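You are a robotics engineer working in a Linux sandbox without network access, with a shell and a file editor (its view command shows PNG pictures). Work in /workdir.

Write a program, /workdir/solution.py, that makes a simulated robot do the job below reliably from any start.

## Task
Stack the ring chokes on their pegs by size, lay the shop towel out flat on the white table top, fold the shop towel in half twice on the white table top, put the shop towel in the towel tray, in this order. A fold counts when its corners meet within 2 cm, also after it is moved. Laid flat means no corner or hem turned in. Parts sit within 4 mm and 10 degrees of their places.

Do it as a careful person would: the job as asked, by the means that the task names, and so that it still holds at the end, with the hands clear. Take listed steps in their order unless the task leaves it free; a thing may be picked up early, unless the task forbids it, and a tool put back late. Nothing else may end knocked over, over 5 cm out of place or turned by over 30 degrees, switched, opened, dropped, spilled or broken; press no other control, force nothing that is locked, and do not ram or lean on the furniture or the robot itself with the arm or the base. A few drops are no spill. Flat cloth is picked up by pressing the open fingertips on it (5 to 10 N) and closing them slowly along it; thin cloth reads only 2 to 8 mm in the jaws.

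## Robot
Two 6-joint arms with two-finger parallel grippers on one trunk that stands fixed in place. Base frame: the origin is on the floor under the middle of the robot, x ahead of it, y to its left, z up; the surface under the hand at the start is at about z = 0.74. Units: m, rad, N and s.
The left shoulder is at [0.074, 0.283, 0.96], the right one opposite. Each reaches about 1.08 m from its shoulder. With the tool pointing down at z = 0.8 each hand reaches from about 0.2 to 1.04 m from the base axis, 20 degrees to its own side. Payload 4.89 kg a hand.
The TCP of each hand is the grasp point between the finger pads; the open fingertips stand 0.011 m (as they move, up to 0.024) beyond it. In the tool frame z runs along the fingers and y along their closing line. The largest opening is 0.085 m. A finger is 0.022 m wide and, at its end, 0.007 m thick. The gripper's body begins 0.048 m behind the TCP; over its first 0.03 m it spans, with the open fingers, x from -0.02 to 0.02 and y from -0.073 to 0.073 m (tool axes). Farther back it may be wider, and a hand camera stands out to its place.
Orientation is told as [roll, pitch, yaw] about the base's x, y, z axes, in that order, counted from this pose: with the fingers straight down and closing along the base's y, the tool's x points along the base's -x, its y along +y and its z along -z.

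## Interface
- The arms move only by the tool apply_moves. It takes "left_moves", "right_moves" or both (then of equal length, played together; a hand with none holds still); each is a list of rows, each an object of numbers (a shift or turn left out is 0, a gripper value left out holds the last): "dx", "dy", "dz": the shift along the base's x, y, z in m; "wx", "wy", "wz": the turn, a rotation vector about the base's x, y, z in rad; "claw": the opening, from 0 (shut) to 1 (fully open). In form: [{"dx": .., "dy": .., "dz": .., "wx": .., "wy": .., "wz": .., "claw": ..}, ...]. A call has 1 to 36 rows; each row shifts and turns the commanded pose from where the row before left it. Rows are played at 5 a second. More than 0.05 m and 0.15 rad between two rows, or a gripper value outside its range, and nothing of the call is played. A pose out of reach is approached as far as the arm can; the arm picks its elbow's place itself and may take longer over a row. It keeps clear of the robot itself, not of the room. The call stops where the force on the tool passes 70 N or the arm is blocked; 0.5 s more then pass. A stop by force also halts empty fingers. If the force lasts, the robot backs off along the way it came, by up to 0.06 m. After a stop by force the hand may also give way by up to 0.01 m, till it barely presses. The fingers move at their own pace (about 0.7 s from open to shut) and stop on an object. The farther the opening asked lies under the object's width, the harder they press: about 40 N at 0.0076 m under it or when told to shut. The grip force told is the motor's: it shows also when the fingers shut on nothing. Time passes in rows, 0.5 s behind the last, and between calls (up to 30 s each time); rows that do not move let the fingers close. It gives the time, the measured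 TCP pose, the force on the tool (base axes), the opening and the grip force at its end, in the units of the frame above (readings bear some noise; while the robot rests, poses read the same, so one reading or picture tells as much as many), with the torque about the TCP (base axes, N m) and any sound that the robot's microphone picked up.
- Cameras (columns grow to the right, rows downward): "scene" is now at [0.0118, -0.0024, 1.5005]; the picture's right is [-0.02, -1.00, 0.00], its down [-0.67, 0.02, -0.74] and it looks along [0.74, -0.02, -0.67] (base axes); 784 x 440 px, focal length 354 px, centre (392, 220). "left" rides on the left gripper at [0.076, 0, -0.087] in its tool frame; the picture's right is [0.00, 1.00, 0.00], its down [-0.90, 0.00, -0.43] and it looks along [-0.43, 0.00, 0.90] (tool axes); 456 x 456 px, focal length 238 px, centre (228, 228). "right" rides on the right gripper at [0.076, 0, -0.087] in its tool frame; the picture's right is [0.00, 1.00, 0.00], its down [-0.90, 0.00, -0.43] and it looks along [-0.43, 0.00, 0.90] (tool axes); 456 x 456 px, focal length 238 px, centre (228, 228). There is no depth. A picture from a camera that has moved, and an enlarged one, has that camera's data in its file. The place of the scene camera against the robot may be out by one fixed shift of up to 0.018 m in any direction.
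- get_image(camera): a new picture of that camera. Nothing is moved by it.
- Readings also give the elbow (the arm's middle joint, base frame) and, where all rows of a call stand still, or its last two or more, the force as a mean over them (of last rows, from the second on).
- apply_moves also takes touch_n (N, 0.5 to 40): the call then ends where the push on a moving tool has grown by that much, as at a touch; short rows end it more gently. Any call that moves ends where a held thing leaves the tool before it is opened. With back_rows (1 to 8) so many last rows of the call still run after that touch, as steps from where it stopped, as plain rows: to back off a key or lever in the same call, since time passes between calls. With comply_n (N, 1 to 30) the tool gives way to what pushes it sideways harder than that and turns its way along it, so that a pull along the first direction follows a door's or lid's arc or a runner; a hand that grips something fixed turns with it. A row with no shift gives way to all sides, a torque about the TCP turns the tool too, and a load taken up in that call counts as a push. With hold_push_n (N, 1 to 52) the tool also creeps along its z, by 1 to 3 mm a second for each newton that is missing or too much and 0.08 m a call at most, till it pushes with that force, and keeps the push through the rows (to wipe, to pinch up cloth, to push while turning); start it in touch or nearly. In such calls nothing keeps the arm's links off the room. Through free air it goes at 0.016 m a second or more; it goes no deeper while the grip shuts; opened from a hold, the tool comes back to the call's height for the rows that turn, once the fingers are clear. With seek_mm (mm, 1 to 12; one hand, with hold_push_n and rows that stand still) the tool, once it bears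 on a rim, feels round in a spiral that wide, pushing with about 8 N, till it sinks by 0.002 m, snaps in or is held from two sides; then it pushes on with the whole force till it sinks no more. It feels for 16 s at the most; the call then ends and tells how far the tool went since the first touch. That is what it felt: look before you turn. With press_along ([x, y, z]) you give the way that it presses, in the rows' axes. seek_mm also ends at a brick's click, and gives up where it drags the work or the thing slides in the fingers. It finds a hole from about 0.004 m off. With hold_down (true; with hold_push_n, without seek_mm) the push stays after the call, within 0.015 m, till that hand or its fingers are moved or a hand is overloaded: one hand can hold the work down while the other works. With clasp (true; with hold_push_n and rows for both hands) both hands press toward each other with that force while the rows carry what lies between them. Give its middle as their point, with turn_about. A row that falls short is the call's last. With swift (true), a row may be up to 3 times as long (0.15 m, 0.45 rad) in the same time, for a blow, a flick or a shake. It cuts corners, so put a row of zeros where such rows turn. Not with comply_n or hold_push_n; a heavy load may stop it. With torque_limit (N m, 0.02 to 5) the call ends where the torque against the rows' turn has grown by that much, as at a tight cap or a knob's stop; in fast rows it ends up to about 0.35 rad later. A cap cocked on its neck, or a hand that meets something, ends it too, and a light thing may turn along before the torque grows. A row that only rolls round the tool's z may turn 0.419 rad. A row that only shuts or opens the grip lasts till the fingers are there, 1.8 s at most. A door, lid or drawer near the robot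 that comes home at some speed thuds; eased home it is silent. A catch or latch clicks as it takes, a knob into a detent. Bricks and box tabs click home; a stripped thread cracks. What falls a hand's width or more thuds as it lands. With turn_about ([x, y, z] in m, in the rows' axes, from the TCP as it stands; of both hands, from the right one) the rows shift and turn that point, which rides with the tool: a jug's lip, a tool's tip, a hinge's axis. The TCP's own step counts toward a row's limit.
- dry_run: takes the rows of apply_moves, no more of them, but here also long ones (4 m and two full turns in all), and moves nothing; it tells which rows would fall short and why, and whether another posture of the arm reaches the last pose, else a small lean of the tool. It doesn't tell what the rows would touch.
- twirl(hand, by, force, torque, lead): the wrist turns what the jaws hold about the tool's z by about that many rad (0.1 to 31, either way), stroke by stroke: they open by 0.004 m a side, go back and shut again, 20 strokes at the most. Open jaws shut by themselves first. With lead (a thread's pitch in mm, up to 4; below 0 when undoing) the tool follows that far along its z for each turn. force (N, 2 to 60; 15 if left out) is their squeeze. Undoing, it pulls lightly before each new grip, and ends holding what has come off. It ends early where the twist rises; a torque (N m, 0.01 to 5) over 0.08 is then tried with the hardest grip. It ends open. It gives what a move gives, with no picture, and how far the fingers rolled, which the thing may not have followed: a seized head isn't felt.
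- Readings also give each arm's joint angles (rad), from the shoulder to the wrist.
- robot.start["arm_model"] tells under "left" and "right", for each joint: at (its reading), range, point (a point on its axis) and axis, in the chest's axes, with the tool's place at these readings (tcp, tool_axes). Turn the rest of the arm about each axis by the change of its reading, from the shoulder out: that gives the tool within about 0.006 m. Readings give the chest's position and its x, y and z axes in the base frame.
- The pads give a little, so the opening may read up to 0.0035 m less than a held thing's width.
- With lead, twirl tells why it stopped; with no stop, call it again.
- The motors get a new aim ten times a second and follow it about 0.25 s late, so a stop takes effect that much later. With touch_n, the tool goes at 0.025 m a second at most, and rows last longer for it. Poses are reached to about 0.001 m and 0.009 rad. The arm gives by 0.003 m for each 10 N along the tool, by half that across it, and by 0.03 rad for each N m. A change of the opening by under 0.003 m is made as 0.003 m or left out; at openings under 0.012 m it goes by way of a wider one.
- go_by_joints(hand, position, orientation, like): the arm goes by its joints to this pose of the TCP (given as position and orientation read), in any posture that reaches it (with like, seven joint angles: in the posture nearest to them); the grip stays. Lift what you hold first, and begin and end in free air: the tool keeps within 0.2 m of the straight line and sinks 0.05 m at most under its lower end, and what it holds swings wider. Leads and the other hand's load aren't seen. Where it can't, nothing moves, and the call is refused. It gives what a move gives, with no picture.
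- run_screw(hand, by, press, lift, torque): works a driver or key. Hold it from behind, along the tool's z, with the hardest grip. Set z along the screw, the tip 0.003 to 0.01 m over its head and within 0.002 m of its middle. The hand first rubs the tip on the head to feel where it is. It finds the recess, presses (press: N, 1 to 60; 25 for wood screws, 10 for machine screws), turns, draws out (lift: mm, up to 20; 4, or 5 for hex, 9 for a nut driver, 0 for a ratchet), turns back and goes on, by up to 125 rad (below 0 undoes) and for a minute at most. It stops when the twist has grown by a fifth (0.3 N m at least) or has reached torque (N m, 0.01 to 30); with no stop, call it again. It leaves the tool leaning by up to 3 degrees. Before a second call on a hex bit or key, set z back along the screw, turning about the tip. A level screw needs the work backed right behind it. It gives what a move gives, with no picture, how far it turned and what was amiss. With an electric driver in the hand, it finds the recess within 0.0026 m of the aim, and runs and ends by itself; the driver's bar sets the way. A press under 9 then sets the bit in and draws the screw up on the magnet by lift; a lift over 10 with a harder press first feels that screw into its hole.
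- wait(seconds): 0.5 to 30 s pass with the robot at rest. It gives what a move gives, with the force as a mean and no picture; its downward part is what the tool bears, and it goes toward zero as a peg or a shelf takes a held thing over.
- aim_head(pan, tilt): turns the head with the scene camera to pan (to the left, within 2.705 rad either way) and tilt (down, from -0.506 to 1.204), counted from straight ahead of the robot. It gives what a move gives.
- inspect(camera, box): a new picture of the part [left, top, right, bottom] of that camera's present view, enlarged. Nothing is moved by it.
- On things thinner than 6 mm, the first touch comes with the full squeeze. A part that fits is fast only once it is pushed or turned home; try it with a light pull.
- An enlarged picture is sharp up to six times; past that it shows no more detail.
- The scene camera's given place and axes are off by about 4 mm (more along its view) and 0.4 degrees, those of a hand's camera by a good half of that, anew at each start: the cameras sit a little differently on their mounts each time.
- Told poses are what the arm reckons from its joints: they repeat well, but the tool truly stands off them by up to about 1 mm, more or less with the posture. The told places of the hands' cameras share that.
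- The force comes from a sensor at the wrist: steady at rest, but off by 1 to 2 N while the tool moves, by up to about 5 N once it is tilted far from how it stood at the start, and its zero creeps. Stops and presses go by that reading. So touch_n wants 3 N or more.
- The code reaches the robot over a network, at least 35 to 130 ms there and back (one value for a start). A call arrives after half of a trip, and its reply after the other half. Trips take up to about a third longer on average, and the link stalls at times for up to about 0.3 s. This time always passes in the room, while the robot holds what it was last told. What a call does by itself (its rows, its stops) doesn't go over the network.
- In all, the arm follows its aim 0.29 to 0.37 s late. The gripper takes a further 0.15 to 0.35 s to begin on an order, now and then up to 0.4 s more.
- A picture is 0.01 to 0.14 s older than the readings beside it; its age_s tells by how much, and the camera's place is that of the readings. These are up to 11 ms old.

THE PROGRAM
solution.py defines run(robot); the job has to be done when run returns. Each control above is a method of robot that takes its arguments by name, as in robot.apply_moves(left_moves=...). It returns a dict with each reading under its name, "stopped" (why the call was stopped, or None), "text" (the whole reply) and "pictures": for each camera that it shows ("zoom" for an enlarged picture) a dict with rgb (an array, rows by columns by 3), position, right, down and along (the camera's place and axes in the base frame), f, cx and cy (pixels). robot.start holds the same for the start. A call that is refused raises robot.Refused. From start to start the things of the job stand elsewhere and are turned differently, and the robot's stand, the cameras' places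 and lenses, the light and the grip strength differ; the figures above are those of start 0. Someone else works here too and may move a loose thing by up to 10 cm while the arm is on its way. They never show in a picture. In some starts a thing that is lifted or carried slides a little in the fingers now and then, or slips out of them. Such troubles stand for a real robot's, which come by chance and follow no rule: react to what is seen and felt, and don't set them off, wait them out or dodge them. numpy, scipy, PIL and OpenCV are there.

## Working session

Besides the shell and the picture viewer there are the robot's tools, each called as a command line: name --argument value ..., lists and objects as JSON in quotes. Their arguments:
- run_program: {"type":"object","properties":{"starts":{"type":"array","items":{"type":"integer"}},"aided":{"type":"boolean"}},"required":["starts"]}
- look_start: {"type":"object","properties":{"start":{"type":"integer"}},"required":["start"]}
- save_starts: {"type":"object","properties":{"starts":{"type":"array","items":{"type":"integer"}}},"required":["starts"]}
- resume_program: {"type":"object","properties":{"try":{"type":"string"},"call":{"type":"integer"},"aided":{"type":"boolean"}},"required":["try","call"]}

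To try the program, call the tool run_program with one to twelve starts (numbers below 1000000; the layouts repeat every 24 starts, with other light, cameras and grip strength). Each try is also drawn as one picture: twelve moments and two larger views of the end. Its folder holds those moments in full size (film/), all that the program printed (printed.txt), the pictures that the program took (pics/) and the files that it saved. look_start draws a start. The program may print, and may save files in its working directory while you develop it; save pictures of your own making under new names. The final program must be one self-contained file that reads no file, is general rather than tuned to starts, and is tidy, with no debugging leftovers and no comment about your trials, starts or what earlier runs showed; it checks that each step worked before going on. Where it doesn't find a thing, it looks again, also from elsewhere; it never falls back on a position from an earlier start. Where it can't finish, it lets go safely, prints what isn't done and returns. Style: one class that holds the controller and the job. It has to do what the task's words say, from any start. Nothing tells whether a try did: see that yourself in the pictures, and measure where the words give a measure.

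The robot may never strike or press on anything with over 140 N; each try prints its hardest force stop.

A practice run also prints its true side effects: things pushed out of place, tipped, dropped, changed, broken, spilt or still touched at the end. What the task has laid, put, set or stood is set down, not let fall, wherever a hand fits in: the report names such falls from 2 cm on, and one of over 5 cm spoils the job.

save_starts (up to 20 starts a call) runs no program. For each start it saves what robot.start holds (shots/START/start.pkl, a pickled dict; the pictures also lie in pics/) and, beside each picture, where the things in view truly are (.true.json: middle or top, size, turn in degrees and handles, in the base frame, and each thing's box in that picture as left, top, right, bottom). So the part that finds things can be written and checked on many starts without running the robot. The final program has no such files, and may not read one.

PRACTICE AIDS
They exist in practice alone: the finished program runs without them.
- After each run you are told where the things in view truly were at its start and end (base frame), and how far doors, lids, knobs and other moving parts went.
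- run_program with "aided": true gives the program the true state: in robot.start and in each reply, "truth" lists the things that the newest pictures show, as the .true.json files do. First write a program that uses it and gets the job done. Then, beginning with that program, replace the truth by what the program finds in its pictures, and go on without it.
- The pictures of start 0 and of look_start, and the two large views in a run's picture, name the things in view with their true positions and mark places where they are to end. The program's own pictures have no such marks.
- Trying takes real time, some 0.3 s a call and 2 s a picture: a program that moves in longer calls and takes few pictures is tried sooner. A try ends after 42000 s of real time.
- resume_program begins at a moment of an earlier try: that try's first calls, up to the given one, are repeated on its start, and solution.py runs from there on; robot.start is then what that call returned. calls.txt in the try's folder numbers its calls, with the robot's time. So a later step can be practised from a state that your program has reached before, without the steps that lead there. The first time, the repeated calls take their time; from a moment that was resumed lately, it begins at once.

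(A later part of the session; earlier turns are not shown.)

```bash
cd /workdir; cat dev/p_dev.py; cat dev/mk.sh; cat dev/f4.py; sed -n 338,720p dev/final_r31.py
```

```text
# DEV section
import builtins, time
_log = open('log.txt', 'w')
np.set_printoptions(precision=4, suppress=True, linewidth=200, legacy='1.25')
def print(*a): builtins.print(*a, file=_log, flush=True)
class Spy:
    def __init__(s, robot):
        s.r = robot; s.start = robot.start; s.truth = robot.start.get('truth'); s.Refused = robot.Refused; s.n = 0; s.pics = 0
    def __getattr__(s, k):
        f = getattr(s.r, k)
        def g(**a):
            r = f(**a); s.n += 1
            if r.get('truth') is not None and k in ('inspect', 'get_image'): s.truth = r['truth']
            if k == 'apply_moves':
                for l in r['text'].split('\n'):
                    if 'out of reach' in l or 'sound' in l or 'clear' in l or 'blocked' in l or 'left the tool' in l: print('   !', s.n, l[:200])
            return r
        return g
def vs_truth(self, p):
    T = [t for t in self.robot.truth or [] if 'choke' in t['name']]
    if not T: return ''
    t = min(T, key=lambda t: gap(t['centre'], p))
    return f"{t['name'][0]}{np.round((p - t['centre']) * 1000, 1)} tilt {t['tilt']}"
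Job.vs_truth = vs_truth
def _tw(self): return next((t for t in self.robot.truth or [] if t['name'] == 'shop towel'), None)
def vs_towel(self, towel=None):
    t = _tw(self)
    if not t: return ''
    C = np.array(t['own_corners'])
    if towel is None:
        D = np.linalg.norm(C[:, None, :2] - C[None, :, :2], axis=-1)
        return f"open {t['lies_open']} maxgap {D.max() * 1000:.0f} " + str(np.round(C * 1000).astype(int).tolist()).replace(' ', '')
    return f"open {t['lies_open']} " + self.vs_points(towel.corners)
def vs_points(self, P):
    t = _tw(self)
    if not t: return ''
    C = np.array(t['own_corners']); out = []
    for p in P:
        c = C[np.linalg.norm(C[:, :2] - p, axis=1).argmin()]; out.append(np.round(np.r_[c[:2] - p, c[2] - .741] * 1000).astype(int).tolist())
    return 'true-seen ' + str(out).replace(' ', '')
def state(self, hs):
    return f"t{self.now['t']:.0f} n{self.robot.n} " + ' '.join(f"{h[0]}:w{self.opening(h)*1000:.1f} {str(np.round(self.tip(h)*1000).astype(int).tolist()).replace(' ', '')} lean{np.hypot(*self.pose(h)[4:]):.2f}" for h in hs)
Job.vs_towel = vs_towel; Job.vs_points = vs_points; Job.state = state; Job.P = {}
def vs_tray(self):
    t = next((t for t in self.robot.truth or [] if t['name'] == 'towel tray' and 'centre' in t), None) or next((t for t in self.robot.truth or [] if t['name'] == 'towel tray'), None)
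    return t and f"{t.get('centre', t.get('top'))} {t.get('yaw')}"
Job.vs_tray = vs_tray
import pickle
def peek(self, tag, hands=False):
    if hands:
        for h in HANDS: self.look(h, self.tip(h) + 0.06 * np.array([[1, 0, 1], [-1, 0, -0.5], [1, 0, -0.5], [-1, 0, 1]]))
    self.look_around('scene', (0.8, -0.08), 0.28, 0.76); print(' ', tag, self.state(HANDS), self.vs_towel())
def mark(self, tag):
    print(tag, self.state([]), round(time.time() - _T0), self.vs_towel())
    pickle.dump({k: v for k, v in self.__dict__.items() if k not in ('robot', 'overview', 'now')} | {'start': {k: self.robot.start[k] for k in ('arm_model', 'chest position')}}, open('state.pkl', 'wb'))
Job.peek = peek; Job.mark = mark; _T0 = time.time()
def start_no(job):
    M={0.68195853: 0, 0.55486599: 1, 0.61155852: 2, 0.57885576: 3, 0.56176049: 4, 0.55285867: 5, 0.5183513: 6, 0.54235302: 7, 0.67415687: 8, 0.64956822: 9, 0.63737033: 10, 0.57556285: 11, 0.69096143: 12, 0.61746569: 13, 0.67575349: 14, 0.57746182: 15, 0.55845132: 16, 0.55236207: 17, 0.59376589: 18, 0.53375754: 19, 0.52436469: 20, 0.60935282: 21, 0.51826973: 22, 0.5137521: 23}
    s=job.robot.start; k=s['left_position'][0]+s['right_position'][0]*1e-4
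    return M[min(M,key=lambda a:abs(a-k))]
def variant(job): pass
def run(robot):
    job = Job(Spy(robot)); variant(job); job.work()
    job.look_around('scene', (0.8, -0.45), 0.25); job.mark('END'); print(_tw(job))
    builtins.print(open('log.txt').read().split('\n')[-4][:200])
#!/bin/bash
# mk.sh [extra.py] : dev build with logging ;  mk.sh final : stripped build
cd /workdir/dev
if [ "$1" = final ]; then
  cat p_head.py p_core.py p_rings.py p_towel.py p_main.py | grep -v '# DEV' > ../solution.py
else
  cat p_head.py p_core.py p_rings.py p_towel.py p_main.py p_dev.py "$@" > ../solution.py
fi
cd /tmp && python3 - <<'PY'
import ast, re, importlib.util
src = open('/workdir/solution.py').read()
spec = importlib.util.spec_from_file_location('s', '/workdir/solution.py'); m = importlib.util.module_from_spec(spec); spec.loader.exec_module(m)
attrs = set(re.findall(r'self\.(\w+)\(', src))
missing = [a for a in attrs if not hasattr(m.Job, a)]
assert not missing, missing
print('built', len(src.split('\n')), 'lines; all', len(attrs), 'called methods exist')
PY
import sys,re,glob,numpy as np
np.set_printoptions(linewidth=200,precision=1,suppress=True)
def C(l): return np.array(eval(l.split()[-1]))
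def mg(c): return np.linalg.norm(c[:,None]-c[None],axis=-1).max()
R=[]
for run in sys.argv[1:]:
  for f in sorted(glob.glob(f'runs/{run}_start*/log.txt'),key=lambda f:int(re.search(r'start(\d+)',f).group(1))):
    L=open(f).read().split('\n'); n=int(re.search(r'start(\d+)',f).group(1))
    I=[i for i,l in enumerate(L) if l.startswith('  plan')]
    if len(I)<2 or not any(l.startswith('END') for l in L): continue
    i=I[-1]; c0=C([l for l in L[:i] if l.startswith('  ends')][-1]); c3=C(next(l for l in L[i:] if l.startswith('  folded'))); c4=C(next(l for l in L if l.startswith('END')))
    m=np.argsort(c0[:,0])[:2]; st=np.argsort(c0[:,0])[2:]
    a=c3[m].mean(0)-c3[st].mean(0); b=(c4[m].mean(0)-c4[st].mean(0))*(-1,-1,1)
    best=min(np.arange(-15,15.1,1),key=lambda s:mg(c4-np.outer(np.isin(range(4),m),(s,0,0))))
    R.append([a[0],b[0],b[0]-a[0],best,a[0]+best])
    print(n,'fold',a,round(mg(c3),1),'end',b,round(mg(c4),1),'best shift',best,'->',round(mg(c4-np.outer(np.isin(range(4),m),(best,0,0))),1), (c4-c4.mean(0))[np.r_[st,m],:2].tolist())
print(np.mean(R,0),np.std(R,0))
                return leaned
        return None

    def travel(self, goals, opening=None, height=0.10):
        """Go to poses by way of a safe height of the fingertips over the table."""
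        paths = {}
        for hand, goal in goals.items():
            ends = np.array([self.pose(hand), goal], float)
            ends[:, 2] = np.maximum(ends[:, 2], self.table_z + height + TIP)
            ends = [self.within_reach(hand, end) for end in ends]
            if any(end is None for end in ends):
                raise RuntimeError(f"{np.round(goal[:3], 2)} is out of the {hand} hand's reach")
            paths[hand] = ends + [goal]
        return self.move(paths, opening=opening)

    def park(self, hands=HANDS):
        away = {hand: np.r_[PARK[hand], self.pose(hand)[3], 0, 0]
                for hand in hands if gap(self.pose(hand)[:3], PARK[hand]) > 0.02}
        if away:
            self.travel(away)

    # ---------------------------------------------------------------- looking

    def camera_in_tool(self, hand):
        told = self.robot.start["pictures"][hand]
        back = Rotation.from_euler("xyz", self.robot.start[f"{hand}_orientation"]).inv()
        return SimpleNamespace(
            position=back.apply(told["position"] - np.array(self.robot.start[f"{hand}_position"])),
            axes=back.apply([told["right"], told["down"], told["along"]]),
            f=told["f"], centre=np.array([told["cx"], told["cy"]]), shape=told["rgb"].shape)

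    @staticmethod
    def mounted(told, mount):
        """A picture's camera, corrected by a shift and a turn in its own axes."""
        axes = np.array([told["right"], told["down"], told["along"]])
        return SimpleNamespace(position=told["position"] + mount[:3] @ axes,
                               axes=Rotation.from_rotvec(mount[3:]).as_matrix() @ axes,
                               f=told["f"], centre=np.array([told["cx"], told["cy"]]), told=told)

    def develop(self, camera, told):
        """A picture with its corrected camera and its (red, yellow, light) relative to the table."""
        pic = self.mounted(told, self.mount[camera])
        logs = np.log(told["rgb"].astype(np.float32) + 4)
        colours = np.dstack([logs[..., 0] - logs[..., 1], logs[..., 1] - logs[..., 2], logs.max(axis=2)])
        colours = cv2.GaussianBlur(colours, (0, 0), 1.0)
        pixels = np.stack(np.meshgrid(*(np.arange(0, n, 3) for n in colours.shape[1::-1])), -1)
        spots = on_level(pic, pixels, self.table_z)[..., :2]
        low, high = self.table if self.table is not None else ((0.6, -0.5), (1.1, 0.5))
        seen = colours[::3, ::3][((spots > low) & (spots < high)).all(axis=-1)]
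        white = self.white.get(camera, np.array([0.1, 0.1, 4.7]))
        near = np.hypot(*(seen[:, :2] - white[:2]).T) < (0.05 if camera in self.white else 0.2)
        seen = seen[near & (seen[:, 2] > white[2] - 0.6)]
        if len(seen) > 1000:
            counts, reds, yellows = np.histogram2d(seen[:, 0], seen[:, 1], bins=24)
            i, j = np.unravel_index(ndimage.gaussian_filter(counts, 1).argmax(), counts.shape)
            white = np.median(seen[np.hypot(seen[:, 0] - reds[i], seen[:, 1] - yellows[j]) < 0.04], axis=0)
            self.white[camera] = white
        pic.colours = colours - white.astype(np.float32)
        return pic

    def look(self, camera, points):
        """An enlarged picture of the part of a camera's view that holds some points."""
        if camera == "scene":
            lens, shape = self.mounted(self.scene, self.mount[camera]), self.scene["rgb"].shape
        else:
            fixed, pose = self.hand_view[camera], self.pose(camera)
            lens = SimpleNamespace(position=pose[:3] + turn_of(pose).apply(fixed.position), f=fixed.f,
                                   axes=turn_of(pose).apply(fixed.axes), centre=fixed.centre)
            shape = fixed.shape
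        pixels, size = project(lens, points), np.array(shape[1::-1])
        span = size * np.clip((np.ptp(pixels, axis=0) / size).max(), 1 / 6, 1)
        corner = np.clip((pixels.min(axis=0) + pixels.max(axis=0) - span) / 2, 0, size - span)
        reply = self.robot.inspect(camera=camera, box=[int(v) for v in np.r_[corner, corner + span]])
        return self.develop(camera, reply["pictures"]["zoom"])

    def look_around(self, camera, middle, half, z=None):
        corners = np.asarray(middle)[:2] + half * np.array([[1, 1], [1, -1], [-1, 1], [-1, -1]])
        return self.look(camera, np.c_[corners, np.full(4, self.table_z if z is None else z)])

    def find_table(self, pic):
        view = top_view(pic, (0.9, 0), (0.6, 1.1), self.table_z, 0.004)
        towel = morph(is_red(view.colours), cv2.MORPH_DILATE, 3)
        parts = blobs(morph(is_table(view.colours, 0.035) | towel, cv2.MORPH_OPEN, 4), 5000)
        if not parts:
            return None
        top = morph(parts[0], cv2.MORPH_CLOSE, 8)
        bounds = []
        for axis in (0, 1):
            values = np.ma.array(view.xy[..., axis], mask=~top)
            bounds.append([np.percentile(values.min(axis=axis).compressed(), 35),
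                           np.percentile(values.max(axis=axis).compressed(), 65)])
        return np.array(bounds).T

    def face_table(self):
        """Turn the head to the table and find the edges of its top."""
        self.park()
        for pan in (0.0, -0.4, 0.4):
            self.now = self.robot.aim_head(pan=pan, tilt=0.75)
            self.now = self.robot.wait(seconds=0.5)
            self.scene = self.robot.get_image(camera="scene")["pictures"]["scene"]
            self.table = self.find_table(self.develop("scene", self.scene))
            if self.table is not None:
                return
        raise RuntimeError("the white table top was not found")

    def survey(self):
        """With the hands out of the way, a top view of the whole table."""
        self.park()
        middle, half = self.table.mean(axis=0), np.ptp(self.table, axis=0) / 2
        pic = self.look_around("scene", middle, half)
        self.overview = self.table_view(pic, middle, half, self.table_z + 0.008, 0.002)
        return pic

    def table_view(self, pic, middle, half, z, cell):
        """A top view in which all that lies beyond the table's edges is blank."""
        view = top_view(pic, middle, half, z, cell)
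        below = on_level(pic, project(pic, np.dstack([view.xy, np.full(view.xy.shape[:2], z)])), self.table_z)
        inside = (below[..., :2] > self.table[0] + 0.004) & (below[..., :2] < self.table[1] - 0.004)
        view.colours[~inside.all(axis=-1)] = np.nan
        return view

    def free_spot(self, hand, near, radius):
        """The bare spot of the table nearest to a point that the hand reaches with ease."""
        view = self.overview
        room = ndimage.distance_transform_edt(np.pad(is_table(view.colours), 1))[1:-1, 1:-1] * view.cell
        spots, room = view.xy[::4, ::4].reshape(-1, 2), room[::4, ::4].ravel()
        cost = np.linalg.norm(spots - near[:2], axis=1) + 30 * np.maximum(radius - room, 0)
        for spot in spots[np.argsort(cost)]:
            beside_pegs = self.pegs and min(gap(spot, peg.xy) for peg in self.pegs) < 0.11
            if not beside_pegs and self.spare_reach(hand, np.r_[spot, self.table_z + 0.15, 0, 0, 0]) > 0.02:
                return spot
        raise RuntimeError("there is no free spot on the table")

    def feel_table(self, near):
        spot = self.free_spot("left", near, 0.06)
        self.travel({"left": pose_at(np.r_[spot, self.table_z + 0.03], 0)}, opening=0.02)
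        if not self.move({"left": [self.shifted("left", (0, 0, -0.06))]}, step=0.004, touch_n=4):
            raise RuntimeError("the table was not felt where it was seen")
        self.table_z = self.pose("left")[2] - tip_length(self.opening("left")) + 0.0003

    # ---------------------------------------------------------------- finding chokes and pegs

    @staticmethod
    def choke_outline(pic, centre, size):
        """The pixels of the outer outline of a level choke."""
        tube = CHOKE_HEIGHT[size] / 2
        out = np.c_[heading(np.linspace(0, 2 * np.pi, 48, endpoint=False)).T, np.zeros(48)]
        core = centre + (CHOKE_RADIUS[size] - tube) * out
        sight = core - pic.position
        slope = np.arctan2((sight * out).sum(axis=1), -sight[:, 2])
        return project(pic, core + tube * (np.cos(slope)[:, None] * out + np.outer(np.sin(slope), [0, 0, 1])))

    def fit_choke(self, pic, centre, size, search=0.006):
        """Shift a level choke till its outline lies on the edge of its colour in a picture."""
        centre = np.array(centre, float)
        scale = pic.f / ((centre - pic.position) @ pic.axes[2])
        tinted = morph(pic.colours[..., 0] + pic.colours[..., 1] > 0.34, cv2.MORPH_CLOSE, max(1, 0.0012 * scale))
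        for reach in np.maximum((search, search / 2, 0.002), 2.5 / scale):
            outline = self.choke_outline(pic, centre, size)
            normals = (np.roll(outline, 1, axis=0) - np.roll(outline, -1, axis=0))[:, ::-1] * (1, -1)
            normals /= np.linalg.norm(normals, axis=1, keepdims=True)
            normals *= np.sign((normals[0] * (outline[0] - outline.mean(axis=0))).sum())
            steps = np.linspace(-reach, reach, 25) * scale
            profile = read(tinted, outline[:, None] + normals[:, None] * steps[:, None])
            profile = np.maximum.accumulate(profile[:, ::-1], axis=1)
            good = (profile[:, 0] < 0.2) & (profile[:, -1] > 0.8)
            if good.sum() < 10:
                return SimpleNamespace(centre=centre, size=size, quality=0.0)
            offsets = (profile[good].mean(axis=1) - 0.5) * 2 * reach
            slopes = [((self.choke_outline(pic, centre + 1e-4 * axis, size) - outline) * normals).sum(axis=1)
                      for axis in np.eye(3)[:2]]
            design = np.c_[np.transpose(slopes)[good] / (1e-4 * scale), np.ones(good.sum())]
            weights = np.ones(len(offsets))
            for _ in range(5):
                change = np.linalg.lstsq(np.vstack([design * weights[:, None], np.eye(3) * 0.3]),
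                                         np.r_[offsets * weights, 0, 0, 0], rcond=None)[0]
                weights = 1 / np.hypot(1, (offsets - design @ change) / 0.0005)
            centre[:2] += change[:2]
        fitting = np.abs(offsets - design @ change) < max(0.0008, 0.7 / scale)
        return SimpleNamespace(centre=centre, size=size, swell=change[2],
                               quality=fitting.sum() / len(outline) * (abs(change[2]) < 0.0022))

    def find_chokes(self, pic, view):
        """The chokes that lie loose in a top view. One that is partly hidden has a low quality."""
        copper = morph(morph(is_copper(view.colours), cv2.MORPH_CLOSE, 0.003 / view.cell),
                       cv2.MORPH_OPEN, 0.002 / view.cell)
        depth = ndimage.distance_transform_edt(ndimage.binary_fill_holes(copper)) * view.cell
        chokes = []
        while depth.max() > 0.0055:
            spot = view.xy[np.unravel_index(ndimage.gaussian_filter(depth, 1).argmax(), depth.shape)]
            fits = [self.fit_choke(pic, np.r_[spot, self.table_z + height / 2], size)
                    for size, height in enumerate(CHOKE_HEIGHT)]
            choke = max(fits, key=lambda fit: fit.quality)
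            if choke.quality < 0.3:
                choke.centre[:2] = spot
            depth[np.linalg.norm(view.xy - spot, axis=-1) < CHOKE_RADIUS[choke.size] + 0.008] = 0
            if not self.on_peg(pic, choke.centre):
                chokes.append(choke)
        return chokes

    def on_peg(self, pic, point):
        """Whether a point of a picture is in line with one of the pegs."""
        heights = np.linspace(self.table_z + BOARD_THICKNESS, self.table_z + 0.075, 12)
        line = on_level(pic, project(pic, point), heights[:, None])[:, :2]
        return any(np.linalg.norm(line - peg.xy, axis=1).min() < CHOKE_RADIUS[size]
                   for size, peg in enumerate(self.pegs or []))

    def calibrate(self, scene_pic):
        """Correct the places of the head's and the left hand's camera from their pictures of the same chokes."""
        chokes = [choke for choke in self.find_chokes(scene_pic, self.overview) if choke.quality > 0.4]
        if len(chokes) < 3:
            return
        spots = np.array([choke.centre for choke in chokes])
        middle = spots[:, :2].mean(axis=0)
        pics = [scene_pic]
        for shift, height, yaw in CALIBRATION_VIEWS:
            goal = self.within_reach("left", np.r_[middle + shift, self.table_z + height, yaw, 0, 0])
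            self.travel({"left": goal}, opening=FULL_OPENING)
            pics.append(self.look("left", spots))
        sightings = []
        for number, pic in enumerate(pics):
            view = self.table_view(pic, middle, 0.3, self.table_z + 0.008, 0.0015)
            for found in self.find_chokes(pic, view):
                index = np.linalg.norm(spots - found.centre, axis=1).argmin()
                if found.quality > 0.6 and found.size == chokes[index].size and gap(found.centre, spots[index]) < 0.04:
                    sightings.append((number, project(pic, found.centre), index))
        # Unknown are the mounts of both cameras, the arm's small error in each view and the chokes' places.
        spread = np.repeat((0.009, 0.006, 0.002, 0.004, 0.0005, 0.05), (3, 3, 3, 3, 3 * len(CALIBRATION_VIEWS), 2 * len(spots)))

        def misfit(scaled):
            scene, left, arm, shifts = np.split(scaled * spread, (6, 12, -2 * len(spots)))
            mounts = [scene] + [left + np.r_[error, 0, 0, 0] for error in arm.reshape(-1, 3)]
            lenses = [self.mounted(pic.told, mount) for pic, mount in zip(pics, mounts)]
            places = spots[:, :2] + shifts.reshape(-1, 2)
            errors = [on_level(lenses[number], pixel, spots[index, 2])[:2] - places[index] for number, pixel, index in sightings]
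            return np.r_[scaled, np.ravel(errors) / 0.00045]

        solved = optimize.least_squares(misfit, np.zeros(len(spread)), loss="soft_l1").x * spread
        self.mount.update(scene=solved[:6], left=solved[6:12])

    def find_board(self, pic):
        """The peg board's middle and rough pegs, from the tips that stand out against the table."""
        view = self.table_view(pic, self.table.mean(axis=0), np.ptp(self.table, axis=0) / 2,
                               self.table_z + BOARD_THICKNESS, 0.001)
        parts = blobs(morph(is_wood(view.colours), cv2.MORPH_CLOSE, 2), 8000)
        if not parts:
            return None
        wood = ndimage.binary_fill_holes(parts[0])
        body = morph(wood, cv2.MORPH_OPEN, 18)
        corners = cv2.boxPoints(cv2.minAreaRect(view.xy[body].astype(np.float32))).astype(float)
        along = unit(max(corners[1] - corners[0], corners[2] - corners[1], key=np.linalg.norm))
        across = left_of(along) * np.sign(left_of(along) @ (corners[0] - pic.position[:2]))
        middle = corners.mean(axis=0)
        tips = wood & ((view.xy - middle) @ across > ((corners - middle) @ across).max() + 0.002)
        sight = middle - pic.position[:2]
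        middle = middle + across * BOARD_THICKNESS / 2 * (sight @ across) / (pic.position[2] - self.table_z)
        pegs = []
        for tip in blobs(tips, 15)[:3]:
            sight = unit(view.xy[tip].mean(axis=0) - pic.position[:2])
            xy = pic.position[:2] + sight * ((middle - pic.position[:2]) @ across) / (sight @ across)
            pegs.append(SimpleNamespace(xy=xy, radius=np.ptp(view.xy[tip] @ left_of(sight)) / 2, count=0))
        if len(pegs) < 3:
            return None
        half = np.abs((corners - middle) @ np.transpose([across, left_of(across)])).mean(axis=0)
        return SimpleNamespace(middle=middle, across=across, half=half), sorted(pegs, key=lambda peg: peg.radius)

    def sight_peg(self, pic, peg):
        """A peg's tip against the table: the upright plane it stands in, its radius and its top."""
        sight, cell = unit(peg.xy - pic.position[:2]), 0.00025
        sides, heights = np.arange(-140, 141) * cell, self.table_z + np.arange(120, 420) * cell
        points = np.zeros((len(heights), len(sides), 3))
        points[..., :2], points[..., 2] = peg.xy + np.outer(sides, left_of(sight)), heights[:, None]
        colours = read(pic.colours, project(pic, points))
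        wood, bare = colours[..., 1] > 0.16, is_table(colours, 0.1)
        runs, _ = ndimage.label(wood, [[0, 0, 0], [1, 1, 1], [0, 0, 0]])
        slices = np.array([(heights[row.start], sides[run].mean(), (run.stop - run.start) * cell / 2)
                           for row, run in ndimage.find_objects(runs)
                           if 8 < run.stop - run.start < 110 and 12 <= run.start and run.stop < len(sides) - 12
                           and bare[row, run.start - 12:run.start - 8].all() and bare[row, run.stop + 8:run.stop + 12].all()
                           and abs(sides[run].mean()) < 0.02 and not is_copper(colours[row, run]).all()])
        if len(slices) < 24:
            return None
        slices = slices[np.abs(slices[:, 1] - np.median(slices[:, 1])) < 0.002]
        end = slices[:, 0].max(initial=0)
        slices = slices[slices[:, 0] > end - 0.025]
        if len(slices) < 24:
            return None
        radius = np.percentile(slices[:, 2], 70)
        side = np.median(slices[np.abs(slices[:, 2] - radius) < 0.001, 1])
        if not bare[np.abs(heights - end - 0.003).argmin(), np.abs(sides - side).argmin()]:
            return None
        xy = peg.xy + side * left_of(sight)
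        top = end - radius * (pic.position[2] - end) / gap(xy, pic.position[:2])
        return SimpleNamespace(normal=left_of(sight), xy=xy, radius=radius, top=top)

    def find_pegs(self):
        """Find the board from afar, then each peg from several sides; the thinnest comes first."""
        found = self.find_board(self.survey())
        if found:
            found = self.find_board(self.look_around("scene", found[0].middle, 0.16)) or found
        for y in np.linspace(self.table[1, 1] - 0.2, self.table[0, 1] + 0.2, 4):
            if not found:
                hand = "left" if y > -0.1 else "right"
                self.park()
                self.travel({hand: pose_at((self.table[0, 0] + 0.1, y, self.table_z + 0.2), 0, (0.4, 0))})
                found = self.find_board(self.look_around(hand, (self.table[:, 0].mean(), y), 0.3))
        if not found:
            raise RuntimeError("the peg board was not found")
        self.park(["right"])
        self.board, pegs = found
        for peg in pegs:
            self.measure_peg(peg)
        self.pegs = sorted(pegs, key=lambda peg: peg.radius)

    def measure_peg(self, peg):
        pics = []
        for angle in (0.6, 0.0, -0.6, -0.3, 0.3, 0.8, -0.8):
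            yaw = bearing(self.board.across) + angle
            pose = np.r_[peg.xy - 0.075 * heading(yaw), self.table_z + 0.14, yaw, 0.6 * heading(yaw)]
            self.travel({"left": pose}, opening=FULL_OPENING)
            pics.append(self.look_around("left", peg.xy, 0.05, self.table_z + 0.05))
            if len(pics) >= 3 and self.place_peg(peg, pics):
                return
        raise RuntimeError("the pegs could not be measured")

    def place_peg(self, peg, pics):
        for _ in range(2):
            seen = [sighting for sighting in (self.sight_peg(pic, peg) for pic in pics) if sighting]
            normals = np.array([sighting.normal for sighting in seen])
            if len(seen) < 3 or np.linalg.svd(normals)[1].min() < 0.4:
                return False
            offsets = np.array([sighting.normal @ sighting.xy for sighting in seen])
            peg.xy = np.linalg.lstsq(normals, offsets, rcond=None)[0]
            peg.radius = np.median([sighting.radius for sighting in seen])
            peg.top = np.median([sighting.top for sighting in seen])
        return np.median(np.abs(normals @ peg.xy - offsets)) < 0.001

    # ---------------------------------------------------------------- stacking

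    def room_for_fingers(self, choke, yaw, others, from_cloth):
        """The least gap between the hand, open around a choke, and what stands near it."""
        def spots(widths, depths):
            return np.array([choke.centre[:2] + side * width * left_of(heading(yaw)) + depth * heading(yaw)
                             for side in (-1, 1) for width in widths for depth in depths])

        tips = spots(CHOKE_RADIUS[choke.size] + np.array([0.002, 0.009, 0.017]), (-0.011, 0, 0.011))
        body = np.vstack([spots((0, 0.035, 0.073), (-0.02, 0.02)), spots((0.02,), (-0.06, -0.09))])
        over_board = (tips - self.board.middle) @ np.transpose([self.board.across, left_of(self.board.across)])
        gaps = [(np.abs(over_board) - self.board.half).max(axis=1).min(),
                cell_values(self.overview, from_cloth, tips).min()]
        gaps += [np.linalg.norm(tips - other.centre[:2], axis=1).min() - CHOKE_RADIUS[other.size] for other in others]
        gaps += [np.linalg.norm(body - peg.xy, axis=1).min() - (CHOKE_RADIUS[size] if peg.count else peg.radius)
                 for size, peg in enumerate(self.pegs)]
        return min(gaps)

    def grasp_pose(self, centre, size, yaw):
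        """The pose whose pads shut on a choke's middle, leaned about the closing line if it is far."""
        beyond = tip_length(2 * CHOKE_RADIUS[size]) - CHOKE_HEIGHT[size] / 2 + 0.0015
        away = heading(yaw) * np.sign(heading(yaw) @ self.outward("left", centre))
        for angle in np.arange(0, 0.8, 0.04):
            pose = pose_at(centre, yaw, angle * away, beyond - 0.011 * np.tan(angle))
            if self.spare_reach("left", pose + (0, 0, 0.03, 0, 0, 0)) > 0.002:
                return pose
        return None

    def plan_grasp(self, choke, others):
        """The best way to take a choke, with the room that it leaves the fingers."""
        from_cloth = ndimage.distance_transform_edt(~cloth_mask(self.overview)) * self.overview.cell - 0.004
        plans = []
        for yaw in np.radians(np.arange(-120, 121, 10)):
            pose = self.grasp_pose(choke.centre, choke.size, yaw)
            if pose is not None:
                room = self.room_for_fingers(choke, yaw, others, from_cloth)
                cost = 0.02 * np.hypot(*pose[4:]) + 0.0005 * abs(yaw - np.pi / 2) - min(room, 0.012)
                plans.append(SimpleNamespace(choke=choke, pose=pose, room=room, cost=cost))
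        return min(plans, key=lambda plan: plan.cost, default=None)

    def pick_choke(self, plan):
        """Look at a choke from close by and take it; returns its middle in the hand's axes, or None."""
        size, centre = plan.choke.size, plan.choke.centre
        width = 2 * CHOKE_RADIUS[size]
        self.travel({"left": self.within_reach("left", plan.pose + (0, 0, 0.085, 0, 0, 0))},
                    opening=width + np.clip(2 * plan.room + 0.004, 0.008, 0.016), height=0.085)
```

```bash
cd /workdir; sed -n 720,1082p dev/final_r31.py
```

```text
                    opening=width + np.clip(2 * plan.room + 0.004, 0.008, 0.016), height=0.085)
        seen = self.fit_choke(self.look_around("left", centre, 0.05), centre, size, search=0.008)
        if seen.quality < 0.35:
            return None
        pose = plan.pose + np.r_[seen.centre - centre, 0, 0, 0]
        self.move({"left": [pose + (0, 0, 0.028, 0, 0, 0)]})
        self.settle_at("left", pose + (0, 0, 0.028, 0, 0, 0))
        self.move({"left": [pose]}, step=0.005, touch_n=5)
        if self.pose("left")[2] > pose[2] + 0.003:
            return None
        self.grip(["left"], 0)
        pose = self.pose("left")
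        if abs(self.opening("left") - width) > 0.004:
            self.grip(["left"], width + 0.012)
            return None
        return turn_of(pose).inv().apply(seen.centre - pose[:3]) * (1, 0, 1)

    def holds_choke(self, size):
        return abs(self.opening("left") - 2 * CHOKE_RADIUS[size]) < 0.005

    @staticmethod
    def carrying(grasp, held, centre, yaw):
        """The pose with another yaw that has a held choke level at some place."""
        pose = np.r_[centre, yaw, Rotation.from_rotvec([0, 0, yaw - grasp[3]]).apply(np.r_[grasp[4:], 0])[:2]]
        pose[:3] -= turn_of(pose).apply(held)
        return pose

    def set_choke_down(self, size, grasp, held):
        """Put a held choke on a free spot of the table, to be taken anew."""
        spot = self.free_spot("left", self.board.middle - 0.16 * self.board.across, 0.06)
        self.travel({"left": self.carrying(grasp, held, np.r_[spot, self.table_z + 0.04], grasp[3])})
        self.move({"left": [self.shifted("left", (0, 0, -0.05))]}, step=0.005, touch_n=4)
        self.grip(["left"], 2 * CHOKE_RADIUS[size] + 0.014)

    def thread_choke(self, size, over, held):
        """Lower a held choke from over its peg onto the stack; tells whether it came to rest there."""
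        peg, height, off_hand = self.pegs[size], CHOKE_HEIGHT[size], turn_of(over).apply(held)[2]
        seat = self.table_z + BOARD_THICKNESS + (peg.count + 0.5) * height - off_hand
        for attempt in range(3):
            if attempt:
                self.play({"left": [{}, {}]}, hold_push_n=6, seek_mm=4, press_along=DOWN)
            if self.pose("left")[2] > seat + 0.001:
                self.move({"left": [self.shifted("left", (0, 0, seat - 0.004 - self.pose("left")[2]))]},
                          step=0.005, touch_n=4)
            if not self.holds_choke(size):
                return False
            z = self.pose("left")[2]
            if z < seat + 0.003 or attempt and z + off_hand < peg.top - 0.003:
                peg.xy = peg.xy + np.clip((self.pose("left") - over)[:2] / 2, -0.001, 0.001)
                peg.count += 1 + max(0, round((z - seat) / height))
                return True
        return False

    def stack_choke(self, plan):
        """Take one choke to its peg; tells whether it is on."""
        size, peg = plan.choke.size, self.pegs[plan.choke.size]
        held = self.pick_choke(plan)
        if held is None:
            return False
        grasp = self.pose("left")
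        clear = max(other.top for other in self.pegs) + CHOKE_HEIGHT[size] / 2 + 0.008
        yaws = bearing(self.board.across) + np.array([-1, 1]) * np.pi / 2
        yaw = min(yaws, key=lambda yaw: abs(yaw - grasp[3]))
        before = np.r_[peg.xy - 0.11 * self.board.across, clear]
        self.travel({"left": self.carrying(grasp, held, before, yaw)}, height=0.08)
        if not self.holds_choke(size):
            return False
        over = self.carrying(grasp, held, np.r_[peg.xy, clear], yaw)
        if self.spare_reach("left", over) < 0 or np.hypot(*grasp[4:]) > 0.35:
            self.set_choke_down(size, grasp, held)
            return False
        self.move({"left": [over, over - (0, 0, clear - peg.top - CHOKE_HEIGHT[size] / 2 - 0.004, 0, 0, 0)]}, rest=2)
        self.settle_at("left", np.r_[over[:2], self.pose("left")[2], over[3:]])
        threaded = self.thread_choke(size, over, held)
        if threaded:
            self.grip(["left"], 2 * CHOKE_RADIUS[size] + 0.012)
        self.move({"left": [np.r_[self.pose("left")[:2], over[2:]]]})
        if not threaded and self.holds_choke(size):
            self.set_choke_down(size, grasp, held)
        return threaded

    def slide(self, spot, shift, above=0.0):
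        """Press shut fingertips on what lies at a spot, if it is so high, and slide it along."""
        yaw = (bearing(shift) + np.pi) % np.pi - np.pi / 2
        poses = {hand: self.within_reach(hand, pose_at(np.r_[spot, self.table_z + 0.04], yaw)) for hand in HANDS}
        hand = min(HANDS, key=lambda hand: np.inf if poses[hand] is None else np.hypot(*poses[hand][4:]))
        self.park([other for other in HANDS if other != hand])
        self.travel({hand: poses[hand]}, opening=0)
        self.move({hand: [self.shifted(hand, (0, 0, -0.045))]}, step=0.004, touch_n=4)
        if self.tip(hand)[2] > self.table_z + above - 0.002:
            self.move({hand: [self.shifted(hand, np.r_[shift, 0])]}, step=0.006, hold_push_n=4, press_along=DOWN)

    def free_choke(self, choke):
        """Draw the towel off a choke that it crowds, or slide a hemmed-in choke into the open."""
        view, spot = self.overview, choke.centre[:2]
        distance = np.linalg.norm(view.xy - spot, axis=-1)
        cloth = cloth_mask(view)
        if (cloth & (distance < CHOKE_RADIUS[choke.size] + 0.015)).any():
            depth = ndimage.distance_transform_edt(cloth) * (distance < 0.065)
            on_cloth = view.xy[np.unravel_index(depth.argmax(), depth.shape)]
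            self.slide(on_cloth, 0.06 * unit(on_cloth - spot))
            return
        own = (distance < CHOKE_RADIUS[choke.size] + 0.012) & morph(is_copper(view.colours), cv2.MORPH_DILATE, 3)
        room = ndimage.distance_transform_edt(morph(is_table(view.colours, 0.1) | own, cv2.MORPH_CLOSE, 2))
        way = max(heading(np.arange(0, 2 * np.pi, np.pi / 8)).T,
                  key=lambda way: cell_values(view, room, spot + np.outer((0.015, 0.03, 0.05), way)).sum())
        self.slide(spot, 0.05 * way, above=0.008)

    def loose_chokes(self):
        """The chokes off the pegs, as the head sees them or else a hand that looks behind the stacks."""
        chokes = self.find_chokes(self.survey(), self.overview)
        if chokes:
            return chokes
        behind = self.board.middle + 0.08 * self.board.across
        self.travel({"left": self.within_reach("left", np.r_[behind, self.table_z + 0.2, 0, 0, 0])},
                    opening=FULL_OPENING)
        pic = self.look_around("left", behind, 0.16)
        return self.find_chokes(pic, self.table_view(pic, behind, 0.16, self.table_z + 0.008, 0.002))

    def stack_chokes(self):
        """Stack loose chokes till no more are seen; tells whether none went missing on the way.

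        Those that the stacks would hide go first.
        """
        known = 0
        for _ in range(16):
            chokes, stacked = self.loose_chokes(), sum(peg.count for peg in self.pegs)
            known = max(known, stacked + sum(choke.quality > 0.4 for choke in chokes))
            if not chokes:
                return 0 < known == stacked
            while chokes:
                plans = [self.plan_grasp(choke, [other for other in chokes if other is not choke])
                         for choke in chokes if choke.quality > 0.4]
                plans = [plan for plan in plans if plan and plan.room > 0]
                if not plans:
                    self.free_choke(chokes[0])
                    break
                plan = min(plans, key=lambda plan: plan.cost - 0.05 * plan.pose[:2] @ self.board.across)
                chokes = [choke for choke in chokes if choke is not plan.choke]
                if not self.stack_choke(plan):
                    break
        raise RuntimeError("not all ring chokes are on their pegs")


    # ---------------------------------------------------------------- seeing the towel

    @staticmethod
    def towel_in(view):
        """The towel in a top view, with its corners: near left, near right, far right, far left."""
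        mask = cloth_mask(view)
        if not mask.any():
            return None
        outline = outline_of(view, mask)
        box = cv2.boxPoints(cv2.minAreaRect(outline.astype(np.float32)))
        angle = (bearing(box[1] - box[0]) + np.pi / 4) % (np.pi / 2) - np.pi / 4
        indices = [int((outline @ heading(angle + np.pi * (3 + 2 * k) / 4)).argmax()) for k in range(4)]
        corners = outline[indices]
        return SimpleNamespace(view=view, mask=mask, outline=outline, indices=indices, corners=corners,
                               sides=np.linalg.norm(np.roll(corners, -1, axis=0) - corners, axis=1),
                               area=mask.sum() * view.cell ** 2, middle=view.xy[mask].mean(axis=0))

    def see_towel(self, layers=1):
        """Look at the towel where it last lay; look over the whole table if it isn't all there."""
        for _ in range(3):
            if self.towel_spot is not None:
                pic = self.look_around("scene", self.towel_spot, 0.31)
                towel = self.towel_in(top_view(pic, self.towel_spot, 0.31, self.table_z + LAYER * min(layers, 3), 0.001))
                if towel and np.abs(towel.outline - self.towel_spot).max() < 0.3:
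                    self.towel_spot = towel.middle
                    return towel
            middle, half = self.table.mean(axis=0), np.ptp(self.table, axis=0) / 2 + 0.05
            towel = self.towel_in(top_view(self.look_around("scene", middle, half), middle, half, self.table_z, 0.002))
            self.towel_spot = (towel.outline.min(axis=0) + towel.outline.max(axis=0)) / 2 if towel else None
        raise RuntimeError("the shop towel was not found")

    @staticmethod
    def shape_errors(towel, length, width):
        """How far an outline is from a rectangle: in its sides, at its corners and along its hems."""
        hull = cv2.convexHull(towel.outline.astype(np.float32))
        return SimpleNamespace(
            sides=towel.sides - (width, length, width, length), area=towel.area / (length * width),
            tips=np.array([missing_tip(towel.outline, index) for index in towel.indices]),
            dent=max(cv2.pointPolygonTest(hull, tuple(map(float, point)), True) for point in towel.outline[::5]))

    def lies_flat(self, towel):
        errors = self.shape_errors(towel, TOWEL_LENGTH, TOWEL_WIDTH)
        return (-0.014 < errors.sides.min() and errors.sides.max() < 0.025 and errors.area > 0.97
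                and errors.tips.max() < 0.01 and errors.dent < 0.025)

    def lies_folded(self, towel, length, width):
        errors = self.shape_errors(towel, length, width)
        return -0.03 < errors.sides.min() and errors.sides.max() < 0.05 and 0.9 < errors.area < 1.35

    def see_tray(self):
        """The tray's middle, the way of its long side and its half sizes."""
        middle, half = self.table.mean(axis=0), np.ptp(self.table, axis=0) / 2
        for _ in range(2):
            pic = self.look_around("scene", middle, half)
            foot, rim = (self.table_view(pic, middle, half, self.table_z + height, 0.002) for height in (0, TRAY_HEIGHT))
            parts = blobs(morph(is_blue(foot.colours) & is_blue(rim.colours), cv2.MORPH_CLOSE, 3), 500)
            if parts:
                box = cv2.boxPoints(cv2.minAreaRect(rim.xy[np.any(parts, axis=0)].astype(np.float32))).astype(float)
                short, long = sorted((box[1] - box[0], box[2] - box[1]), key=np.linalg.norm)
                return SimpleNamespace(middle=box.mean(axis=0), along=unit(long) * np.sign(long[0]), corners=box,
                                       half=np.array([np.linalg.norm(long), np.linalg.norm(short)]) / 2)
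            self.face_table()
        raise RuntimeError("the towel tray was not found")

    def see_workplace(self):
        """Find the tray and the table's near edge in front of the free room beside it."""
        self.park()
        self.tray = self.see_tray()
        middle, half = np.array([self.table[0, 0], self.lane(0.2)]), np.array([0.03, 0.3])
        view = top_view(self.look_around("scene", middle, half), middle, half, self.table_z, 0.0005)
        yellow = np.nanmedian(view.colours[..., 1], axis=1)
        self.edge = view.xy[np.flatnonzero(yellow > yellow.max() / 2)[-1], 0, 0] + view.cell / 2

    def feel_edge(self):
        """Touch the table's edge with a lower finger, beside the tray, where no cloth hangs."""
        y = self.tray.corners[:, 1].max()
        self.travel({"right": self.hem_pose("right", (self.edge - 0.012, y), -0.01)}, opening=HEM_OPENING, height=0.06)
        if not self.move({"right": [self.shifted("right", (0.025, 0, 0))]}, step=0.002, touch_n=3):
            raise RuntimeError("the table's edge was not felt where it was seen")
        self.felt_edge = self.pose("right")[0] - self.hem_pose("right", (0, y), 0)[0] - PAD_GIVE
        self.move({"right": [self.shifted("right", (-0.01, 0, 0))]}, rest=0)
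        self.park()

    def lane(self, half_width):
        """Where, across the table, both hands best work on something so wide, clear of the peg board."""
        return min(0.0, self.board.middle[1] - self.board.half[1] - half_width - 0.035)

    # ---------------------------------------------------------------- sliding cloth

    def reaching(self, hand, pose, direction=None):
        reached = self.within_reach(hand, pose, direction)
        if reached is None:
            raise RuntimeError(f"{np.round(pose[:3], 2)} is out of the {hand} hand's reach")
        return reached

    def drag(self, spots, pivot, stages):
        """Press fingertips on the towel and slide it so that a pivot passes (place, turn) stages.

        Two hands press with shut fingers; one hand alone spreads its fingers, to steer the cloth.
        """
        opening = 0 if len(spots) > 1 else FULL_OPENING
        places, turns = np.array([pivot] + [place for place, _ in stages]), [0] + [turn for _, turn in stages]
        rows = np.maximum(np.linalg.norm(np.diff(places, axis=0), axis=1) / 0.015, np.abs(np.diff(turns)) / 0.07)
        marks = np.r_[0, np.cumsum(np.ceil(rows + 1e-6))]
        steps = np.transpose([np.interp(np.arange(marks[-1] + 1), marks, part) for part in (*places.T, turns)])
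        paths = {}
        for hand, spot in spots.items():
            yaw, lean = -SIDE[hand] * np.pi / 2 * (not opening) - turns[-1] / 2, (0, 0)
            tips = [(np.r_[step[:2] + turned(spot - pivot, step[2]), self.table_z + 0.005], yaw + step[2]) for step in steps]
            for tip in tips:
                lean = self.reaching(hand, pose_at(*tip, lean))[4:]
            paths[hand] = np.array([pose_at(*tip, lean, tip_length(max(opening, 0.013))) for tip in tips])
        self.park([hand for hand in HANDS if hand not in spots])
        self.travel({hand: self.reaching(hand, path[0] + (0, 0, 0.03, 0, 0, 0)) for hand, path in paths.items()},
                    opening=opening, height=0.07)
        self.follow({hand: path[:1] for hand, path in paths.items()}, step=0.01, rest=0)
        press = dict(hold_push_n=5, press_along=DOWN)
        self.play({hand: [{}] * 6 for hand in spots}, **press)
        for hand, path in paths.items():
            path[:, 2] = self.pose(hand)[2]
        self.follow(paths, rest=2, **press)
        self.follow({hand: [self.reaching(hand, self.shifted(hand, (0, 0, 0.03)))] for hand in spots}, step=0.015, rest=0)
        self.park()

    @staticmethod
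    def inside(towel, depth):
        """The points of the towel that lie at least so far within its outline."""
        depths = ndimage.distance_transform_edt(towel.mask) * towel.view.cell
        return towel.view.xy[depths > min(depth, depths.max() / 2)]

    @staticmethod
    def facing(towel, side):
        """The turn that brings a side (0 near, 1 right, 2 far, 3 left) round to face the robot."""
        way = towel.corners[side] - towel.corners[(side + 1) % 4]
        return (np.pi / 2 - bearing(way) + np.pi + 0.8) % (2 * np.pi) - np.pi - 0.8

    def turn_towel(self, towel, side, depth):
        """Turn the towel's right (1) or left (3) side to the robot, with the hands pressed on opposite corners."""
        middle, turn = towel.corners.mean(axis=0), self.facing(towel, side)
        free = np.array([self.tray.corners[:, 1].max(), self.board.middle[1] - self.board.half[1]])
        radius = np.linalg.norm(towel.outline - middle, axis=1).max()
        room = np.array([self.edge + radius + 0.015, max(self.lane(radius - 0.025), free.mean())])
        after = np.array([turned(corner - middle, turn) for corner in towel.corners])
        goal = (self.edge - after[:, 0].min() + 0.015, self.lane(after[:, 1].max()) - 0.015)
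        inner = self.inside(towel, depth)
        inner = inner[np.linalg.norm(inner - middle, axis=1) < np.ptp(free) / 2 - 0.035]
        corners = towel.corners[[0, 2] if side == 1 else [3, 1]]
        spots = {hand: nearest(inner, corner) for hand, corner in zip(HANDS, corners)}
        self.drag(spots, middle, [(room, 0), (room, 0.6 * turn), (goal, turn)])

    def draw_back(self, towel):
        """Pull an overhanging towel back on the table by its far side; pushed, cloth would only buckle."""
        inner = self.inside(towel, 0.025)
        spots = {hand: nearest(inner, np.minimum(corner, (self.edge + 0.38, np.inf)))
                 for hand, corner in zip(HANDS, towel.corners[:1:-1])}
        shift = np.clip(self.edge + 0.015 - towel.outline[:, 0].min(), 0.015, 0.08)
        self.drag(spots, towel.middle, [(towel.middle + shift * AHEAD, 0)])

    def hem_spots(self, towel, layers):
        """Where the left and the right hand take the near hem.

        One crease stands up, so that its end seems farther; of two, the lower one ends short of the upper.
        """
        hem = np.roll(towel.outline, -towel.indices[0], axis=0)[:(towel.indices[1] - towel.indices[0]) % len(towel.outline)]
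        way = unit(towel.corners[1] - towel.corners[0])
        spots = np.array([hem[np.argsort(np.abs(hem @ way - mark))[:12]].mean(axis=0)
                          for mark in towel.corners[:2] @ way + (MARGIN, -MARGIN)])
        spots[1 - self.hem_end, 0] -= 0.005 * (layers == 2)
        spots[self.hem_end, 0] += 0.004 * (layers == 4)
        return spots

    def bring_hem_over(self, layers, overhang):
        """Tow the towel by its near corners till they stand out past the table's edge.

        A corner that curls up or droops is hard to place, so each further attempt is given more leeway.
        """
        goal = self.edge - overhang
        for leeway in (0, 0, 0.002, 0.004, 0.006, 0.008, 0.01, 0.012, 0.014):
            towel = self.see_towel(layers)
            ends = self.hem_spots(towel, layers)
            if ends[:, 0].min() < goal - 0.012 - leeway:
                self.draw_back(towel)
                continue
            if ends[:, 0].max() < goal + 0.006 + leeway:
                return towel
            inward = -left_of(unit(ends[0] - ends[1]))
            inner = self.inside(towel, 0.016)
            inner = inner[(inner - ends[0]) @ inward > overhang + 0.014]
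            spots = {hand: nearest(inner, end + 0.035 * inward) for hand, end in zip(HANDS, ends)}
            middle, lane = ends.mean(axis=0), self.lane(gap(*ends) / 2 + MARGIN)
            y = np.clip(middle[1], lane - 0.03, lane) if layers == 1 and middle[0] > self.edge else middle[1]
            xs = np.minimum(ends[:, 0], goal + leeway / 2)
            self.drag(spots, middle, [((xs.mean(), y), -bearing(inward) - (xs[0] - xs[1]) / gap(*ends))])
        raise RuntimeError("the shop towel could not be slid to the table's edge")

    # ---------------------------------------------------------------- holding cloth

    def holds_cloth(self):
        return all(0.0003 < self.opening(hand) < 0.02 for hand in HANDS)

    def hem_pose(self, hand, spot, height):
        """The open hand, leaned to take a hem, with its lower fingertip at some height over a spot."""
        middle = np.r_[spot, self.table_z + height] + HEM_OPENING / 2 * np.array([np.cos(HEM_LEAN), 0, np.sin(HEM_LEAN)])
        return pose_at(middle, -SIDE[hand] * np.pi / 2, (HEM_LEAN, 0), tip_length(HEM_OPENING))

    def shut_from_above(self):
        """Shut the leaned jaws while the lower fingertips keep their places."""
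        rows, goals = {}, {}
        for hand in HANDS:
            before = self.opening(hand)
            shift = (-before / 2 * np.array([np.cos(HEM_LEAN), 0, np.sin(HEM_LEAN)])
                     - finger_axis(self.pose(hand)) * (TIP - tip_length(before)))
            goals[hand] = [self.shifted(hand, shift)]
            rows[hand] = [dict(zip(ROW_KEYS, map(float, shift / 6)), claw=float(width / FULL_OPENING))
                          for width in np.linspace(before, 0, 7)[1:]]
        if self.play(rows):
            self.move(goals, step=0.01)
        self.grip(HANDS, 0)
```

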